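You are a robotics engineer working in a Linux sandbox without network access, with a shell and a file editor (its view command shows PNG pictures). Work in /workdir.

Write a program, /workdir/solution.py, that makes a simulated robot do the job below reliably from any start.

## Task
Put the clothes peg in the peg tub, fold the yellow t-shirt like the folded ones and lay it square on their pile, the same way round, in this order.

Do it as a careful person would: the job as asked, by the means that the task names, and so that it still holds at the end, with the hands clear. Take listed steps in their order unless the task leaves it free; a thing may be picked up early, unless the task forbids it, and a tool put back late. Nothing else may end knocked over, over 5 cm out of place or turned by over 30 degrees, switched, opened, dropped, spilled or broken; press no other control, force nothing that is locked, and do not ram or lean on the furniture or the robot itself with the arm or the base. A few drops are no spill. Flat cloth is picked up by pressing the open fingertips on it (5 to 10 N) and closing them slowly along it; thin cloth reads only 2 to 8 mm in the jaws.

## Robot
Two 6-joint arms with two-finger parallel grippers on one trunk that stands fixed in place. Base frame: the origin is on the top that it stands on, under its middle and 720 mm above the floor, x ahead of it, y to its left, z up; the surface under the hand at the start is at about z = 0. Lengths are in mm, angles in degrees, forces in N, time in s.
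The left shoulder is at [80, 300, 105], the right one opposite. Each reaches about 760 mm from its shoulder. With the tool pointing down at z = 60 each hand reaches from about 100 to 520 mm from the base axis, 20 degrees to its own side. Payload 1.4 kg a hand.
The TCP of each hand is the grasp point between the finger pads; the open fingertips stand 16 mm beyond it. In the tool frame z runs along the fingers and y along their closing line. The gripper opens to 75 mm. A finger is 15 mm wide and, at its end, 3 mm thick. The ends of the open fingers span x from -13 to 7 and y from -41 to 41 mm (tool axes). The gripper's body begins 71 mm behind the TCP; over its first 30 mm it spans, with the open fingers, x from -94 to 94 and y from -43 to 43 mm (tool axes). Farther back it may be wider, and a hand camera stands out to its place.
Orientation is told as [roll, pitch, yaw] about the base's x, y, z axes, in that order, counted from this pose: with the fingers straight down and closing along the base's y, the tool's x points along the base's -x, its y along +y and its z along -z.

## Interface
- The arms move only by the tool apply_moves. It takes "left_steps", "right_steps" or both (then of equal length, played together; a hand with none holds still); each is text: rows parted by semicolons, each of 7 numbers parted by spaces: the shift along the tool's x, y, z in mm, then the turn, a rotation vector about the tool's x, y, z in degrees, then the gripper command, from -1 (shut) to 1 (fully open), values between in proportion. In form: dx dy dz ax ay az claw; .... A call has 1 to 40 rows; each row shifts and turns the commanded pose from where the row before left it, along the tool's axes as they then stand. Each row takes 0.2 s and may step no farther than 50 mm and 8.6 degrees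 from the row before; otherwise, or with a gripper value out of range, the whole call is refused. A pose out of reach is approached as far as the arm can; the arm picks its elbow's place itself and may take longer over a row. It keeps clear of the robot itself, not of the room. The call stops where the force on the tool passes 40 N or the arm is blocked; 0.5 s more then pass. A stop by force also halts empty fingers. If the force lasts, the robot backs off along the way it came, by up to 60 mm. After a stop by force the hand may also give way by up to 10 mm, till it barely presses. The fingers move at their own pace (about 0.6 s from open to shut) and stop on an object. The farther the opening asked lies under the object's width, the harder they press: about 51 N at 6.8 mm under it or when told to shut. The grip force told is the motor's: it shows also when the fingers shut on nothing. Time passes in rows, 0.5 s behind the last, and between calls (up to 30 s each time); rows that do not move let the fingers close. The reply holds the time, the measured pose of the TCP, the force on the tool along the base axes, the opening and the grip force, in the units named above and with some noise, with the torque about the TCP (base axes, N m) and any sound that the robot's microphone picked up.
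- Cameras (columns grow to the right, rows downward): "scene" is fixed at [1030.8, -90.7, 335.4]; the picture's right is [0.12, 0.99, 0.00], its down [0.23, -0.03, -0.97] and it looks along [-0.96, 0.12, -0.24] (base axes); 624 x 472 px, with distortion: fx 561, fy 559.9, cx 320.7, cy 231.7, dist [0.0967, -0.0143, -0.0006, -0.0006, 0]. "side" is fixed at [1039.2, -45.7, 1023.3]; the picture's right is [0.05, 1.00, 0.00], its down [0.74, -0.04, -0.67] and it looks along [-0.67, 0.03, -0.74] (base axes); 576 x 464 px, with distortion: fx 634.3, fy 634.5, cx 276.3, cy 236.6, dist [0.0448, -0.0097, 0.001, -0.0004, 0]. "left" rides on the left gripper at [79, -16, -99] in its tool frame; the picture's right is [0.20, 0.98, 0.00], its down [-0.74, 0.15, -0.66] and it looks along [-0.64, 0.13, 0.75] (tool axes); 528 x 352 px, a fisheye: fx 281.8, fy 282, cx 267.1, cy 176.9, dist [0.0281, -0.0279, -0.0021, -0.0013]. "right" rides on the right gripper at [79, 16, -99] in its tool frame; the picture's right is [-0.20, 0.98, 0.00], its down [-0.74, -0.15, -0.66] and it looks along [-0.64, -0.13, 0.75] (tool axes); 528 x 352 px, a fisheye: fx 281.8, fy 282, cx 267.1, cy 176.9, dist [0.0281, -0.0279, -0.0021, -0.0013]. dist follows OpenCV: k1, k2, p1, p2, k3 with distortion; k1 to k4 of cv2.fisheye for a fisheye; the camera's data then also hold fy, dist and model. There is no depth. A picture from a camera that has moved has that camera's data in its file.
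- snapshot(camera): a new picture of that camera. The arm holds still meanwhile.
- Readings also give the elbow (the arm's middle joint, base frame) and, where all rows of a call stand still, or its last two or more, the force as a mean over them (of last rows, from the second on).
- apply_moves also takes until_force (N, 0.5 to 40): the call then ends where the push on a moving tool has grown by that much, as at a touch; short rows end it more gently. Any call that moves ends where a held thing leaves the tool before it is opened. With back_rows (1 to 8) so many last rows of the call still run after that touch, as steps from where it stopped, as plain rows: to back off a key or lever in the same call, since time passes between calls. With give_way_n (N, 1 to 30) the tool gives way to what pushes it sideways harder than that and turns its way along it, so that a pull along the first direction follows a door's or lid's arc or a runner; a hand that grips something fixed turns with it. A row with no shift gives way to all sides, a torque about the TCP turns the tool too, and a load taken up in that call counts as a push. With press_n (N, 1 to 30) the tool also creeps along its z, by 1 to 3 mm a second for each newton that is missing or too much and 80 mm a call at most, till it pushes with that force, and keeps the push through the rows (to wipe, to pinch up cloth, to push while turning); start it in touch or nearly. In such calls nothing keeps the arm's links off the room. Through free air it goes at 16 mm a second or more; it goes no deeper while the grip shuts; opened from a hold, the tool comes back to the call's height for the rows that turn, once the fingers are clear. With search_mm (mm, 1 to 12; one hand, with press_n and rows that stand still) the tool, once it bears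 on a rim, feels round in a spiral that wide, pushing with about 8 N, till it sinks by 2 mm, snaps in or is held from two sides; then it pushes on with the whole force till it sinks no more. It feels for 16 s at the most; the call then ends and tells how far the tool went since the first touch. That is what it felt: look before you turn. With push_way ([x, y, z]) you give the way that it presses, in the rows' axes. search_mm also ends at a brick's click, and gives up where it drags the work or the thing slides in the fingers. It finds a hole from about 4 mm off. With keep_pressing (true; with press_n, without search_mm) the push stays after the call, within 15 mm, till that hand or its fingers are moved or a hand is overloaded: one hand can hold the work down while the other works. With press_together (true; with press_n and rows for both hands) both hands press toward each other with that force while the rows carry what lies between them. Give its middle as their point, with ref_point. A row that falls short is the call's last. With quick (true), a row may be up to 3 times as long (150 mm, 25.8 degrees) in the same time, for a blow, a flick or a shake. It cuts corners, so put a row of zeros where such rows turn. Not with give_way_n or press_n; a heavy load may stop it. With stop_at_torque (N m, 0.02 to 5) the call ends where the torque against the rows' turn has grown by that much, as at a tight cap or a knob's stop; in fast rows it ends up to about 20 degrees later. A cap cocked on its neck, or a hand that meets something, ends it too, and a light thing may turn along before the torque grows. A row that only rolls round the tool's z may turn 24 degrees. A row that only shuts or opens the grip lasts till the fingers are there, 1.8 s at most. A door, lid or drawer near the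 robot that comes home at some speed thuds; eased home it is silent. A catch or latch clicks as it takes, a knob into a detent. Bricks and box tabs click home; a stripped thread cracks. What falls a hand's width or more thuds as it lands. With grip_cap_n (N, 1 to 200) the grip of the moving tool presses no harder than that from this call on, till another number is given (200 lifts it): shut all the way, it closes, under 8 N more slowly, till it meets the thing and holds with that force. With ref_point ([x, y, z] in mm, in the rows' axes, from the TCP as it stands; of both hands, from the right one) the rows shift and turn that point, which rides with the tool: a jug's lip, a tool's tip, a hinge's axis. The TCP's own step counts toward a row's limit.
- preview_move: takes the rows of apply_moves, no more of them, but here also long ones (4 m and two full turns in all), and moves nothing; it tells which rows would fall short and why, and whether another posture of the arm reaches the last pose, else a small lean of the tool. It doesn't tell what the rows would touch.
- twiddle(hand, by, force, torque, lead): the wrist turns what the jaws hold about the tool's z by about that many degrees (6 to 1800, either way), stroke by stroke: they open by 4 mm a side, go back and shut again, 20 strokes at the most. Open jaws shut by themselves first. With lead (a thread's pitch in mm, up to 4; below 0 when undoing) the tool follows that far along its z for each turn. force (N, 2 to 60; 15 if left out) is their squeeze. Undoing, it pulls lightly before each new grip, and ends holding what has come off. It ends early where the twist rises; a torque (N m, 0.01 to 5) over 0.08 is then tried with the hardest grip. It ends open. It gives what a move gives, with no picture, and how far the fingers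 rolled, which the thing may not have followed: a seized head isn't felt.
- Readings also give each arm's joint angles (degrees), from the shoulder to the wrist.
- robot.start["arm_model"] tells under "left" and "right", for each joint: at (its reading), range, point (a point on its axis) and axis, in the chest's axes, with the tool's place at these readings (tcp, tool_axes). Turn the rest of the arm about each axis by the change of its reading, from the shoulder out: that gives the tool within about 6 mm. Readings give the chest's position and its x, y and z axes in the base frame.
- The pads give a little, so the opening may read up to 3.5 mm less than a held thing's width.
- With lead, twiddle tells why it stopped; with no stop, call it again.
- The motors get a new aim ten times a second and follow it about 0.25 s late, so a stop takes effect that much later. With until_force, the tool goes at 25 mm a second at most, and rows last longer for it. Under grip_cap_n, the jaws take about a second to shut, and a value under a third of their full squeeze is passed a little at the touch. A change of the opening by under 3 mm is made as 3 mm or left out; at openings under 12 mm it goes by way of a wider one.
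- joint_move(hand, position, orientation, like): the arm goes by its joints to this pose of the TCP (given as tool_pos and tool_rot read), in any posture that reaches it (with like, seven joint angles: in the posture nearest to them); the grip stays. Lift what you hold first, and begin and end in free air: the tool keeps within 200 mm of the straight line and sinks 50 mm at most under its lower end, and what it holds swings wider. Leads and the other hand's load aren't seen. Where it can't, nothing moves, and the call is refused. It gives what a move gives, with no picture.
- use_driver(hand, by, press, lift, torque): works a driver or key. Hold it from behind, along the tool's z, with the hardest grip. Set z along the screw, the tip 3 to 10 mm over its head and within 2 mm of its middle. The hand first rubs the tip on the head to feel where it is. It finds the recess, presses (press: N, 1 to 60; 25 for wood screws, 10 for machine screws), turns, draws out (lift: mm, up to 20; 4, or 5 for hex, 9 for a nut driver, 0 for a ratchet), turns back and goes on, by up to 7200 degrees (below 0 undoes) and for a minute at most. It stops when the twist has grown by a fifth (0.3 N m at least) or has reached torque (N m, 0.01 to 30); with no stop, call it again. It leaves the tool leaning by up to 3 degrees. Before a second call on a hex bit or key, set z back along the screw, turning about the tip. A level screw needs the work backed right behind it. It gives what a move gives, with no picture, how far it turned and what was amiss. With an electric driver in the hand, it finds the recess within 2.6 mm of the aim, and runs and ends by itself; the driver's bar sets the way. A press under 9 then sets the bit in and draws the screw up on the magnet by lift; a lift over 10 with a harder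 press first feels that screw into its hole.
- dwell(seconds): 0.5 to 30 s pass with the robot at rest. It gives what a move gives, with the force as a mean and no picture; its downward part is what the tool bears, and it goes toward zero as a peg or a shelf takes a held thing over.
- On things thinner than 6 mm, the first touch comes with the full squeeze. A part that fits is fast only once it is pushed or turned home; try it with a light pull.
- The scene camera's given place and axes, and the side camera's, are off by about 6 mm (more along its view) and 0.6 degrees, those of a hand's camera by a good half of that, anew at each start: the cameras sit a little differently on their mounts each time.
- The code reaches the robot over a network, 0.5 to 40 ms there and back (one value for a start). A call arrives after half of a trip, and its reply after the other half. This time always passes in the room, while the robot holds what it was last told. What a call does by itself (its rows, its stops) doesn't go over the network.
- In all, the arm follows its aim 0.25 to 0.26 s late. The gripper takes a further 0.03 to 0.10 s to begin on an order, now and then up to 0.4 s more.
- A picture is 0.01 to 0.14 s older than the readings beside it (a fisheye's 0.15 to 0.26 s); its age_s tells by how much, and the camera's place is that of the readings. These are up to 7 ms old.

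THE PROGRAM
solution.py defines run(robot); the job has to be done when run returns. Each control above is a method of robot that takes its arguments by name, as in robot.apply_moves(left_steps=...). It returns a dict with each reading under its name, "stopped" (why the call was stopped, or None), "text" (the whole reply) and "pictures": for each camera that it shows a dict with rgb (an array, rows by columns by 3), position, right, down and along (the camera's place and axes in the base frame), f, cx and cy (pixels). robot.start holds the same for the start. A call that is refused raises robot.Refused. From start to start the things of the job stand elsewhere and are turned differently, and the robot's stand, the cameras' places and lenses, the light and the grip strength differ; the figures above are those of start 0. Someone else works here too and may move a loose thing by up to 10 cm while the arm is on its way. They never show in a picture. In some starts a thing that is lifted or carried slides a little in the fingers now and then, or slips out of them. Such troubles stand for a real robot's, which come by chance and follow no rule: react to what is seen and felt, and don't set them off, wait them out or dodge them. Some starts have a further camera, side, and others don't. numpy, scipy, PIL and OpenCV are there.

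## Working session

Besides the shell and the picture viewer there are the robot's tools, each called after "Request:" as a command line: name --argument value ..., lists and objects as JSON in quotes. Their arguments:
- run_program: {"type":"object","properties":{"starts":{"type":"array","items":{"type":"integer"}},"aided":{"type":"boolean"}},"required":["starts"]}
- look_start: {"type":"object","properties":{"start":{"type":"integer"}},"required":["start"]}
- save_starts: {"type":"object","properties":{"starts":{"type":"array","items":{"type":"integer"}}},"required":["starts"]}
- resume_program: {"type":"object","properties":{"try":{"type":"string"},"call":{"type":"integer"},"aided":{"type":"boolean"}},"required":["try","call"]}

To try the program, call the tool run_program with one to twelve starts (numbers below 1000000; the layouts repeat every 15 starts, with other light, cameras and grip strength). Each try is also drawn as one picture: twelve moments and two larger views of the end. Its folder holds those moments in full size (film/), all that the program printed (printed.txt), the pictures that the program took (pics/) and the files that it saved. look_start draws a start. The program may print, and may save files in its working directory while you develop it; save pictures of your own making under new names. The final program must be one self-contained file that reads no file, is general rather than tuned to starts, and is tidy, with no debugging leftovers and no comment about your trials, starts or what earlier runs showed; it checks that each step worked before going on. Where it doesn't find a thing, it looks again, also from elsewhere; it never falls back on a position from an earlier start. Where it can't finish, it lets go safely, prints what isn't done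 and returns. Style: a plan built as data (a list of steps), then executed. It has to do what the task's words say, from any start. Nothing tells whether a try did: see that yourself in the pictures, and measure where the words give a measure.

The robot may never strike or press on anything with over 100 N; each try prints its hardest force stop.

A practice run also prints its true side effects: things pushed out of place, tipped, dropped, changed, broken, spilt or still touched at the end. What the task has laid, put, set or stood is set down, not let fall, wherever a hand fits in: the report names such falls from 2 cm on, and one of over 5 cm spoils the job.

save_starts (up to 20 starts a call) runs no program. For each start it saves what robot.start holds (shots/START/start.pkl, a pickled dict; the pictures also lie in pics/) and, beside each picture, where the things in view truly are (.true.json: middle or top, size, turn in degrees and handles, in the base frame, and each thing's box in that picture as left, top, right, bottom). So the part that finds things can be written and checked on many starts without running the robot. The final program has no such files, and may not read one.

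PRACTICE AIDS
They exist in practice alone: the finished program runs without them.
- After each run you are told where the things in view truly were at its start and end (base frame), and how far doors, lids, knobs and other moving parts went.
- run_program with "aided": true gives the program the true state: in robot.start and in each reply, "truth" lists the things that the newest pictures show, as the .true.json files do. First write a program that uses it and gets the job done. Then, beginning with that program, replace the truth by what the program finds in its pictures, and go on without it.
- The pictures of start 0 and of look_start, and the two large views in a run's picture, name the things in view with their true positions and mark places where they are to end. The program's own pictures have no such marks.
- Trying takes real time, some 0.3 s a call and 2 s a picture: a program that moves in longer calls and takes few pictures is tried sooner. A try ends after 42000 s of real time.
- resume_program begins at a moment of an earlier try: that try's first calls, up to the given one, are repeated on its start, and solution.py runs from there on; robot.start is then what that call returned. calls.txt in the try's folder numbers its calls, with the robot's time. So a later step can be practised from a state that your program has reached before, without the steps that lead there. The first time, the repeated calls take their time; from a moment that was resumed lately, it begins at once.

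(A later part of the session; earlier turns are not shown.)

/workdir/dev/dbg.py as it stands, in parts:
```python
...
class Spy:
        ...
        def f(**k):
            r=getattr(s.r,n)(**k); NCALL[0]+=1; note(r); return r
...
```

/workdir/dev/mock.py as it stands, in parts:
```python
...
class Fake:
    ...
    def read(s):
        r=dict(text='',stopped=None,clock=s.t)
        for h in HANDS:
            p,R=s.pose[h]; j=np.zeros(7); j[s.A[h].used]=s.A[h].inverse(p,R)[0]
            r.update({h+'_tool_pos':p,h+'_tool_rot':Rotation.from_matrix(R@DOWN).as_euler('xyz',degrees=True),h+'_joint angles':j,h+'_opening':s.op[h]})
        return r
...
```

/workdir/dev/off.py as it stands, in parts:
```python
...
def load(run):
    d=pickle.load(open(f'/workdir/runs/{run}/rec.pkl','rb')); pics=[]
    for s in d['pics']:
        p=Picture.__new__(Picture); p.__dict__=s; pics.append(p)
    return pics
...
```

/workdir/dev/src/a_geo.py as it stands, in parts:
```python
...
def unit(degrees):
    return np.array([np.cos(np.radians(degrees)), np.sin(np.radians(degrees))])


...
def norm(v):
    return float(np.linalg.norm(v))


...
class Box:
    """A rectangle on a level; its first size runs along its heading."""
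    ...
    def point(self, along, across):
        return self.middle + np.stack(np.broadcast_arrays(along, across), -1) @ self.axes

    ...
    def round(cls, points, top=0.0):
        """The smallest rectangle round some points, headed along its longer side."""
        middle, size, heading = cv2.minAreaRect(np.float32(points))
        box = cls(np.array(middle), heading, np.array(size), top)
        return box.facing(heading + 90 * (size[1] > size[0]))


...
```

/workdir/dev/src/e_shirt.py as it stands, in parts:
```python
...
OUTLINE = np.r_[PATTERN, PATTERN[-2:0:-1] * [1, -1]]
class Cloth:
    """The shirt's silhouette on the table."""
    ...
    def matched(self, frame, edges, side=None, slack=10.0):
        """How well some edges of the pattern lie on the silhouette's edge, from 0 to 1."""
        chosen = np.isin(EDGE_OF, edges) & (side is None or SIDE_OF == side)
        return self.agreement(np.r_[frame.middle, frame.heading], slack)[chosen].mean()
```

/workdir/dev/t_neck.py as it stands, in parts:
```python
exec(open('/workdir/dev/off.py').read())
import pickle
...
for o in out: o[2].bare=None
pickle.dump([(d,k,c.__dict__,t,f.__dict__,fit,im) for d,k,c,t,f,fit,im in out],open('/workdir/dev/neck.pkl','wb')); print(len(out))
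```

View /workdir/view/a.png

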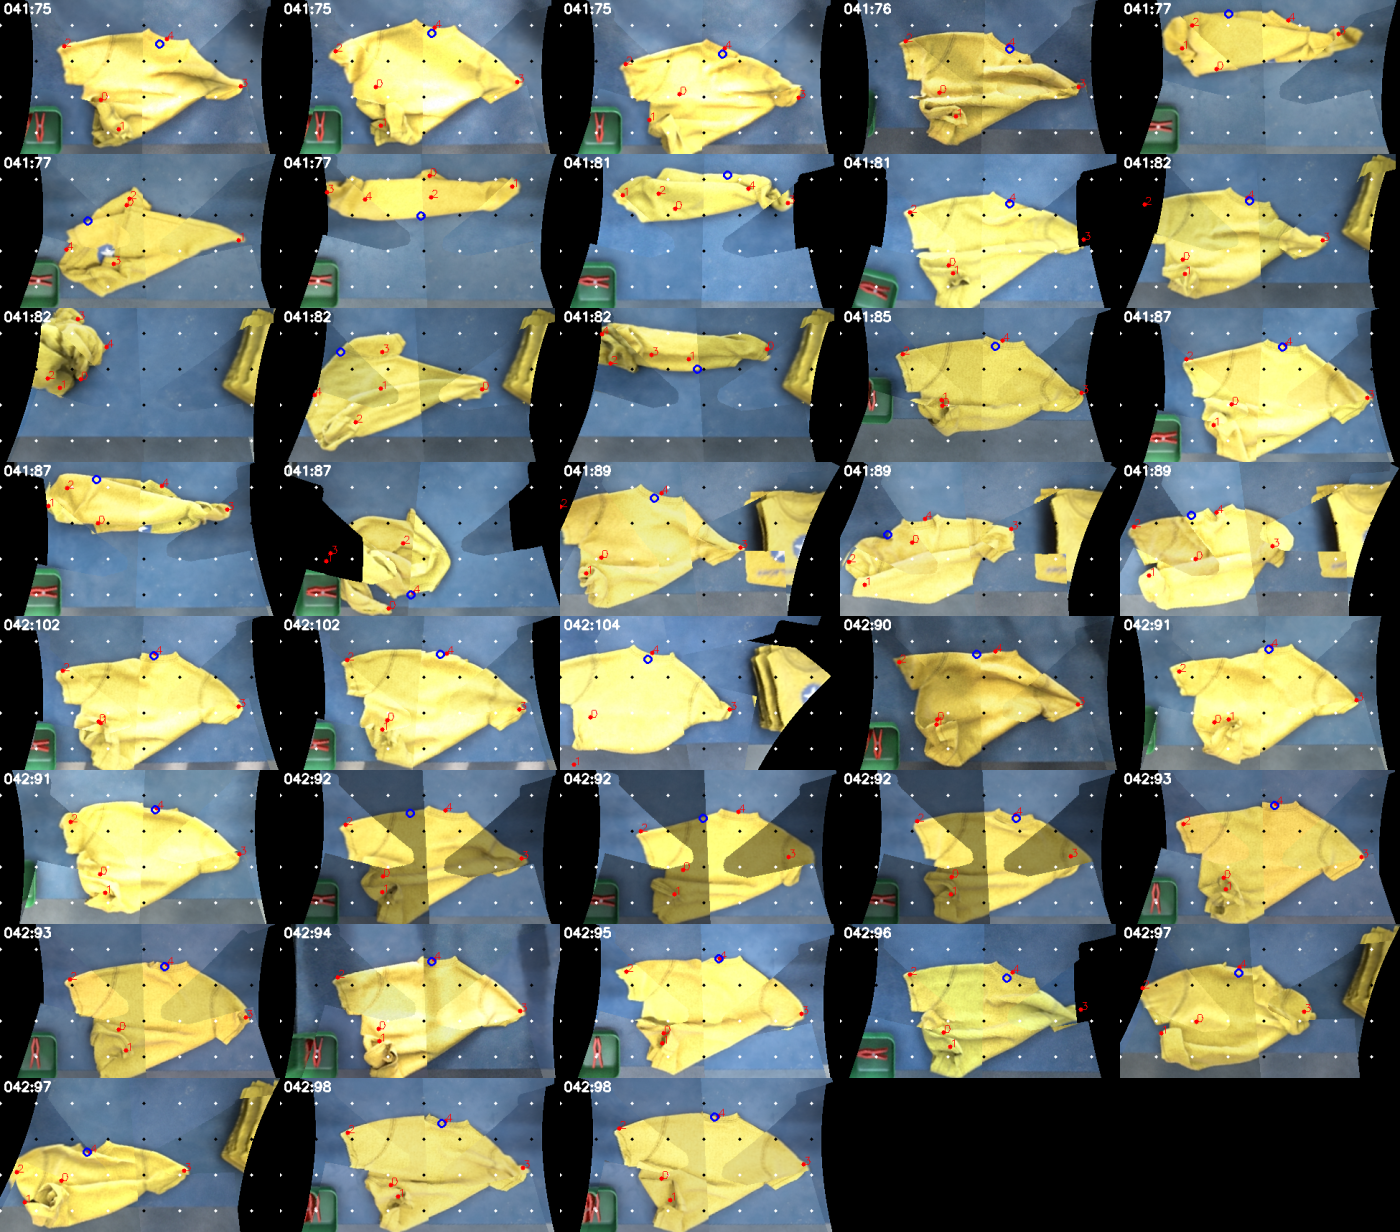

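```bash
cd /workdir; cat > dev/t_neck3.py <<'E'
exec(open('/workdir/dev/off.py').read())
def resampled(ring, step=3.0):
    ring = np.r_[ring, ring[:1]]
    along = np.r_[0, np.cumsum(np.linalg.norm(np.diff(ring, axis=0), axis=1))]
    return np.stack([np.interp(np.r_[0:along[-1]:step], along, column) for column in ring.T], -1)
def turning(ring, reach):
    a, b = ring - np.roll(ring, reach, 0), np.roll(ring, -reach, 0) - ring
    return np.degrees(np.arctan2(a[:, 0] * b[:, 1] - a[:, 1] * b[:, 0], (a * b).sum(1)))
T=resampled(OUTLINE[::-1]); i0=np.linalg.norm(T-[20,0],axis=1).argmin(); T=np.roll(T,-i0,0)
off=np.r_[-36:37]; tt=turning(T,6)[off]; print(np.round(tt[36:]))
def collar(c):
    r=resampled(ndimage.gaussian_filter1d(c.rim,1.5,axis=0,mode='wrap'))
    if turning(r,6).sum()<0: r=r[::-1]
    n=len(r); idx=(np.arange(n)[:,None]+off)%n
    k=np.clip(turning(r,6),-60,70)[idx]; k=k-k.mean(1,keepdims=True); t=tt*np.sign(turning(T,6).sum()); t=t-t.mean()
    like=k@t/np.linalg.norm(t)/(np.linalg.norm(k,axis=1)+0.3*np.linalg.norm(t))
    sharp=ndimage.maximum_filter1d(np.clip(turning(r,12)/80,0,1),17,mode='wrap')
    tips=(np.roll(sharp,98)+np.roll(sharp,-98))/2
    chord=np.roll(r,-62,0)-np.roll(r,62,0)
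    span=np.linalg.norm(chord,axis=1); facing=-chord[:,1]/span
    sc=like+0.3*tips+np.minimum(span-325,0)/100-2*(facing<0.6)
    i=sc.argmax(); sc2=sc.copy(); sc2[(i+np.r_[-10:11])%n]=-9
    return r[i],r[(i-62)%n],r[(i+62)%n],like[i],tips[i],span[i],sc[i],sc2.max()
D=pickle.load(open('/workdir/dev/neck.pkl','rb')); ims=[]
for d,k,cd,t,fd,fit,im in D:
    c=Cloth.__new__(Cloth); c.__dict__=cd; f=Box(**fd); im=im.copy(); p,a,b,*s=collar(c)
    px=lambda q:(int((q[1]+400)/2),int((q[0]-130)/2))
    for q in (p,a,b): cv2.circle(im,px(q),5,(255,0,0),2)
    cv2.putText(im,d[9:]+' %.2f %.2f'%(s[3],s[4]),(5,22),0,.8,(255,255,255),2)
    print(d,round(norm(p-np.array(t['neck'][:2]))),np.round(s,2))
    ims.append(cv2.resize(im,(280,154),interpolation=cv2.INTER_AREA))
while len(ims)%5: ims.append(ims[0]*0)
cv2.imwrite('/workdir/view/a.png',np.vstack([np.hstack(ims[i:i+5]) for i in range(0,len(ims),5)]))
E
python3 dev/t_neck3.py
```

```text
[-17. -14. -12.  -9.  -6.  -3.  -0.  -5. -10. -16. -21. -26. -27. -22.
 -17.  -8.   6.  21.  31.  41.  50.  51.  43.  33.  23.  14.   5.   0.
   0.   0.   0.   0.  -0.  -0.   0.  -0.  -0.]
041_start75 2 [  0.68   1.   337.41   0.98   0.68]
041_start75 2 [  0.68   1.   339.13   0.98   0.6 ]
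041_start75 9 [  0.46   0.8  344.41   0.7    0.57]
041_start76 5 [  0.61   0.81 347.74   0.85   0.59]
041_start77 104 [  0.39   0.72 354.5    0.61   0.51]
041_start77 261 [2.9000e-01 9.4000e-01 3.1676e+02 4.9000e-01 4.7000e-01]
041_start77 142 [  0.43   0.77 351.6    0.66   0.55]
041_start81 169 [  0.36   0.77 350.01   0.59   0.53]
041_start81 103 [  0.46   0.77 353.27   0.69   0.66]
041_start82 5 [  0.7    0.68 340.12   0.9    0.37]
041_start82 180 [  0.25   0.56 218.97  -0.64  -0.94]
041_start82 130 [  0.39   0.5  325.55   0.54   0.49]
041_start82 217 [1.4000e-01 1.0000e+00 3.6899e+02 4.4000e-01 3.4000e-01]
041_start85 98 [  0.46   0.43 351.98   0.59   0.51]
041_start87 3 [  0.52   1.   338.64   0.82   0.6 ]
041_start87 90 [  0.43   0.78 356.94   0.67   0.41]
041_start87 189 [ 4.2000e-01  7.7000e-01  2.5349e+02 -7.0000e-02 -2.5000e-01]
041_start89 8 [  0.72   0.68 335.51   0.92   0.57]
041_start89 89 [  0.42   0.63 324.6    0.61   0.48]
041_start89 30 [  0.39   1.   339.03   0.69   0.46]
042_start102 86 [  0.54   0.45 350.04   0.68   0.47]
042_start102 88 [3.2000e-01 4.6000e-01 3.5858e+02 4.6000e-01 4.1000e-01]
042_start104 5 [  0.65   0.98 339.28   0.95   0.57]
042_start90 5 [3.200e-01 1.000e+00 3.447e+02 6.200e-01 6.100e-01]
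042_start91 80 [  0.5    0.38 353.31   0.62   0.58]
042_start91 5 [  0.53   0.84 349.65   0.78   0.45]
042_start92 9 [3.1000e-01 1.0000e+00 3.4004e+02 6.1000e-01 5.7000e-01]
042_start92 96 [  0.45   0.48 352.13   0.59   0.41]
042_start92 104 [5.1000e-01 2.6000e-01 3.4959e+02 5.9000e-01 3.8000e-01]
042_start93 113 [  0.47   0.41 336.96   0.59   0.58]
042_start93 8 [  0.4    0.9  348.38   0.67   0.53]
042_start94 90 [  0.47   0.4  351.34   0.59   0.54]
042_start95 110 [6.3000e-01 5.0000e-02 3.2699e+02 6.5000e-01 5.4000e-01]
042_start96 7 [  0.44   0.68 347.35   0.65   0.61]
042_start97 7 [  0.56   0.77 341.34   0.79   0.57]
042_start97 108 [  0.49   0.34 334.3    0.6    0.56]
042_start98 5 [3.3000e-01 1.0000e+00 3.4254e+02 6.3000e-01 5.2000e-01]
042_start98 7 [3.2000e-01 9.8000e-01 3.4973e+02 6.1000e-01 6.1000e-01]
```

View /workdir/view/a.png

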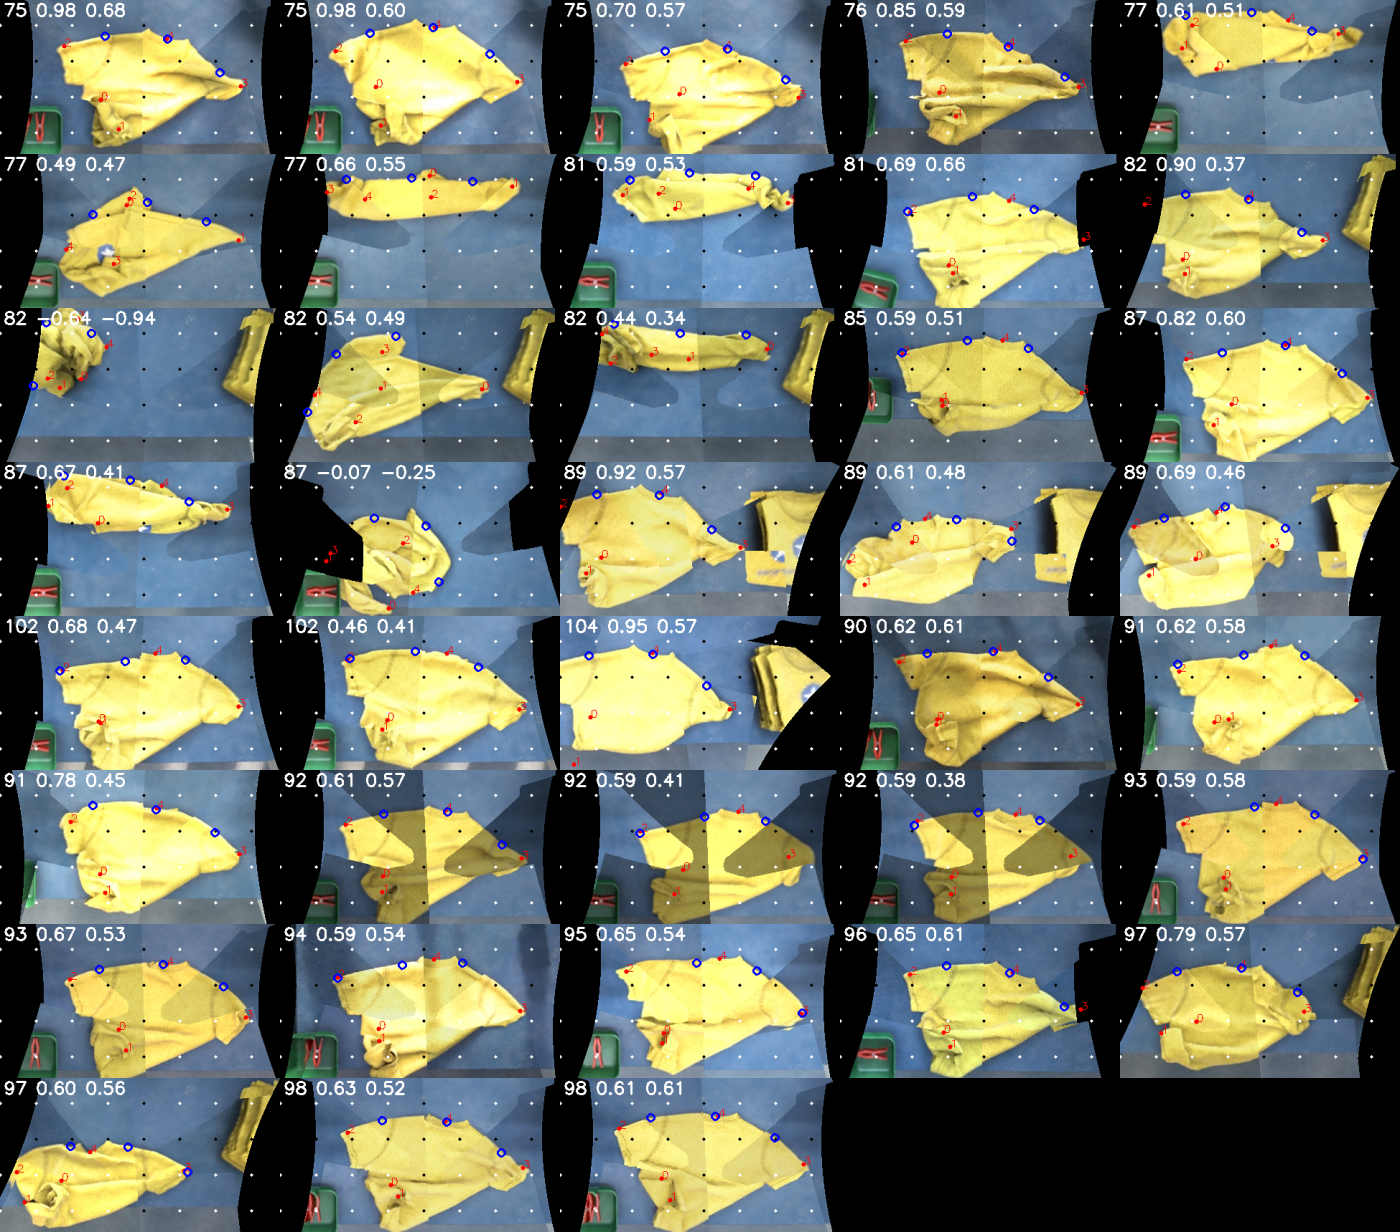

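```bash
cd /workdir; cat > dev/t_neck3.py <<'E'
exec(open('/workdir/dev/off.py').read())
def top_edge(c):
    ring=ndimage.gaussian_filter1d(c.rim,2,axis=0,mode='wrap')
    a,b=((ring@unit(t)).argmax() for t in (-112,100))
    ring=np.roll(ring,-a,0); b=(b-a)%len(ring)
    edge=min((ring[:b+1],np.r_[ring[:1],ring[:b-1:-1]]),key=lambda e:e[:,0].mean())
    along=np.r_[0,np.cumsum(np.linalg.norm(np.diff(edge,axis=0),axis=1))]
    return edge,along
D=pickle.load(open('/workdir/dev/neck.pkl','rb')); ims=[]
for d,k,cd,t,fd,fit,im in D:
    c=Cloth.__new__(Cloth); c.__dict__=cd; f=Box(**fd); e,al=top_edge(c)
    s=lambda q:al[np.linalg.norm(e-np.array(q)[:2],axis=1).argmin()]
    print(d,'len',round(al[-1]),'true neck from right',round(s(t['neck'])),'from left',round(al[-1]-s(t['neck'])),'mid err',round(al[-1]/2-s(t['neck'])),'fit err',round(s(f.point(20,0))-s(t['neck'])),'fit %.2f'%fit,'neck %.2f'%c.matched(f,['neck'],None,8))
E
python3 dev/t_neck3.py
```

```text
041_start75 len 579 true neck from right 318 from left 261 mid err -29 fit err -13 fit 0.41 neck 0.17
041_start75 len 617 true neck from right 317 from left 300 mid err -8 fit err -6 fit 0.50 neck 0.19
041_start75 len 552 true neck from right 305 from left 247 mid err -29 fit err 0 fit 0.43 neck 0.19
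041_start76 len 549 true neck from right 316 from left 233 mid err -41 fit err 9 fit 0.41 neck 0.76
041_start77 len 613 true neck from right 382 from left 231 mid err -76 fit err -173 fit 0.30 neck 0.64
041_start77 len 699 true neck from right 73 from left 626 mid err 277 fit err 120 fit 0.22 neck 0.70
041_start77 len 570 true neck from right 114 from left 456 mid err 171 fit err 133 fit 0.24 neck 0.60
041_start81 len 566 true neck from right 402 from left 163 mid err -119 fit err -58 fit 0.31 neck 0.52
041_start81 len 516 true neck from right 301 from left 215 mid err -43 fit err 4 fit 0.42 neck 0.68
041_start82 len 509 true neck from right 246 from left 263 mid err 8 fit err 8 fit 0.36 neck 0.79
041_start82 len 254 true neck from right 254 from left 0 mid err -127 fit err -146 fit 0.25 neck 0.21
041_start82 len 573 true neck from right 0 from left 573 mid err 286 fit err 76 fit 0.33 neck 0.52
041_start82 len 482 true neck from right 0 from left 482 mid err 241 fit err 288 fit 0.29 neck 0.56
041_start85 len 582 true neck from right 304 from left 278 mid err -13 fit err -14 fit 0.40 neck 0.22
041_start87 len 584 true neck from right 295 from left 289 mid err -3 fit err -4 fit 0.45 neck 0.73
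041_start87 len 561 true neck from right 350 from left 211 mid err -69 fit err -188 fit 0.31 neck 0.68
041_start87 len 376 true neck from right 376 from left 0 mid err -188 fit err 0 fit 0.26 neck 0.53
041_start89 len 622 true neck from right 337 from left 285 mid err -26 fit err -13 fit 0.38 neck 0.32
041_start89 len 540 true neck from right 282 from left 259 mid err -12 fit err -122 fit 0.37 neck 0.79
041_start89 len 503 true neck from right 257 from left 246 mid err -6 fit err -75 fit 0.39 neck 0.70
042_start102 len 590 true neck from right 288 from left 303 mid err 8 fit err -2 fit 0.44 neck 0.66
042_start102 len 557 true neck from right 296 from left 260 mid err -18 fit err -17 fit 0.45 neck 0.50
042_start104 len 592 true neck from right 311 from left 281 mid err -15 fit err -8 fit 0.46 neck 0.23
042_start90 len 580 true neck from right 285 from left 296 mid err 5 fit err -51 fit 0.40 neck 0.73
042_start91 len 589 true neck from right 291 from left 298 mid err 4 fit err -4 fit 0.44 neck 0.54
042_start91 len 561 true neck from right 284 from left 277 mid err -3 fit err -2 fit 0.54 neck 0.81
042_start92 len 577 true neck from right 303 from left 274 mid err -15 fit err -102 fit 0.37 neck 0.60
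042_start92 len 549 true neck from right 291 from left 258 mid err -17 fit err -103 fit 0.36 neck 0.61
042_start92 len 545 true neck from right 292 from left 253 mid err -20 fit err 4 fit 0.43 neck 0.49
042_start93 len 590 true neck from right 288 from left 301 mid err 7 fit err -2 fit 0.49 neck 0.57
042_start93 len 590 true neck from right 292 from left 298 mid err 3 fit err -6 fit 0.52 neck 0.50
042_start94 len 599 true neck from right 291 from left 308 mid err 8 fit err -4 fit 0.45 neck 0.50
042_start95 len 586 true neck from right 290 from left 296 mid err 3 fit err -2 fit 0.42 neck 0.62
042_start96 len 531 true neck from right 311 from left 220 mid err -45 fit err -7 fit 0.41 neck 0.23
042_start97 len 560 true neck from right 286 from left 274 mid err -6 fit err 2 fit 0.46 neck 0.30
042_start97 len 574 true neck from right 273 from left 301 mid err 14 fit err -8 fit 0.36 neck 0.59
042_start98 len 581 true neck from right 300 from left 281 mid err -9 fit err -8 fit 0.47 neck 0.54
042_start98 len 599 true neck from right 296 from left 304 mid err 4 fit err -8 fit 0.55 neck 0.77
```

```bash
cd /workdir; rm dev/neck.pkl; mkdir -p dev/old/src2; cp dev/src/*.py dev/old/src2/; cat dev/sub.py; cat dev/mock.py dev/t_mock.py
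```

```text
def sub(f,a,b):
    f='/workdir/dev/src/'+f; s=open(f).read(); assert s.count(a)==1,(f,s.count(a),a); open(f,'w').write(s.replace(a,b))
def cut(f,start,end,b):
    f='/workdir/dev/src/'+f; s=open(f).read(); i=s.index(start); j=s.index(end,i+1) if end else len(s); open(f,'w').write(s[:i]+b+s[j:])
# kinematic mock: checks reach and code paths with synthetic silhouettes
exec(open('/workdir/dev/off.py').read())
LAY=[(222,584,101),(256,515,115),(237,533,70),(198,532,85),(244,624,60),(213,570,120),(315,529,81),(285,341,65),(264,559,65),(301,643,73),(177,630,87),(290,500,95),(208,552,111),(345,590,109),(323,239,94)]
ST=pickle.load(open(sorted(glob.glob('/workdir/runs/041_start81/state_*'))[3],'rb'))
class Fake:
    def __init__(s):
        s.A=arms_of('041_start81'); s.pose={h:s.A[h].forward(LOOK)[:2] for h in HANDS}; s.op={h:75. for h in HANDS}; s.t=0; s.worst=[]
        s.start={**ST['start'],**s.read(),'pictures':{h:dict(rgb=0,position=[0]*3,right=[0]*3,down=[0]*3,along=[0]*3,f=1,cx=1,cy=1) for h in HANDS}}
    def read(s):
        r=dict(text='',stopped=None,clock=s.t)
        for h in HANDS:
            p,R=s.pose[h]; j=np.zeros(7); j[s.A[h].used]=s.A[h].inverse(p,R)[0]
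            r.update({h+'_tool_pos':p,h+'_tool_rot':Rotation.from_matrix(R@DOWN).as_euler('xyz',degrees=True),h+'_joint angles':j,h+'_opening':s.op[h]})
        return r
    def apply_moves(s,**k):
        for h in HANDS:
            for row in k.get(h+'_steps','').split(';'):
                if not row.strip(): continue
                v=np.array(row.split(),float); p,R=s.pose[h]; j0=s.A[h].inverse(p,R)[0]
                s.pose[h]=p+R@v[:3],R@Rotation.from_rotvec(v[3:6],degrees=True).as_matrix(); s.op[h]=max((v[6]+1)*37.5,2.5)
                j,m=s.A[h].inverse(*s.pose[h]); s.worst.append((float(m),np.abs(j-j0).max()))
        s.t+=0.5+0.2*max(len(k.get(h+'_steps','').split(';')) for h in HANDS); return s.read()
_mv=Hands.move
def mv(self,ways,**k):
    f=sys._getframe(1)
    while f.f_code.co_name in('go','go_both'): f=f.f_back
    self.robot.worst=[]
    for h,L in ways.items():
        for i,w in enumerate(L):
            if w.tip is None: continue
            tcp=w.tip-w.tool@TIP; p,R=self.arms[h].within_reach(tcp,w.tool); d=norm(p-tcp); a=np.degrees(norm(rotation_vector(R@w.tool.T)))
            if d>3 or a>ANG: print(f'   {f.f_code.co_name} {h} way{i} {I(w.tip)} shift {d:.0f} turn {a:.0f}')
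    ok=_mv(self,ways,**k); W=np.array(self.robot.worst)
    if W[:,0].min()<0.5 or W[:,1].max()>30: print('  ',f.f_code.co_name,'margin',round(W[:,0].min()),'jump',round(W[:,1].max()))
    return ok
Hands.move=mv; ANG=float(os.environ.get('ANG',12))
def synth(job,poly):
    global coloured
    m=filled(poly)&(GRID[...,0]<front(job)+10); coloured=lambda *a,**k:(m,~m); return Cloth([],job.table,job.pile)
def mock(i):
    x,y,yaw=LAY[i]; job=Robot(Fake()); job.hands.mounts=ST['mounts']
    for h in HANDS: job.hands.arms[h].errors=ST['errors'][h]
    job.hands.picture=lambda h:None
    f={1:490,7:490,14:490,10:440}.get(i,540); r={1:-415,7:-615,14:-615}.get(i,-365)
    job.pile=Box(np.array([x,y],float),yaw-90,np.array([244.,215]),62); job.table=Box(np.array([(f-100)/2,(800+r)/2]),0,np.array([f+100,800.-r]))
    job.tub=Box(job.table.corners(-62)[1],0,np.array([105.,105]),50)
    job.middle=next((y for y in np.r_[0:-200:-10.0] if job.pile.outside(POINTS + [90, y]).min() > 20), -200.0)
    return job
def rect(fr,a,b,w): return fr.point(np.array([a,a,b,b]),np.array([-w,w,w,-w]))
exec(open('/workdir/dev/mock.py').read())
for i in map(int,sys.argv[1:]):
    job=mock(i); print('layout',i)
    y=clear_line(job); job.go_both([level_pair(job,350,y,420,560)],**FAST); lay_shoulders_first(job); job.overlook()
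    fr=Box(np.array([270,y+50.]),-14,np.zeros(2)); lay_by_shoulders(job,synth(job,fr.point(*OUTLINE.T)),fr) if 0 else None
    job.go_both([level_pair(job,400,job.middle,300,376,95)],**FAST); draw_on(job,job.middle,376,LENGTH-69,None,(95,128),125); x=job.hands.tip('left')[0]-55
    job.shirt=fr=Box(np.array([x,job.middle]),0,np.zeros(2)); print(' collar',round(x))
    job.cloth=lambda *a,**k:(job.overlook(),synth(job,poly))[1]
    poly=fr.point(*OUTLINE.T); fold_sides(job)
    poly=rect(fr,0,LENGTH,105); fetch_hem(job)
    if LENGTH-table_end(job)>28: poly=rect(fr,0,table_end(job)-35,105)
    fold_in_half(job); p=job.pack; synth(job,rect(p,-120,120,105)); turn_over(job); print(' pack',I(p.middle),'->',I(job.pack.middle),round(job.pack.heading),'want',I(setting_out(job)))
    synth(job,rect(job.pack,-120,120,105)); lay_on_pile(job); print(' t',round(job.hands.robot.t))
```

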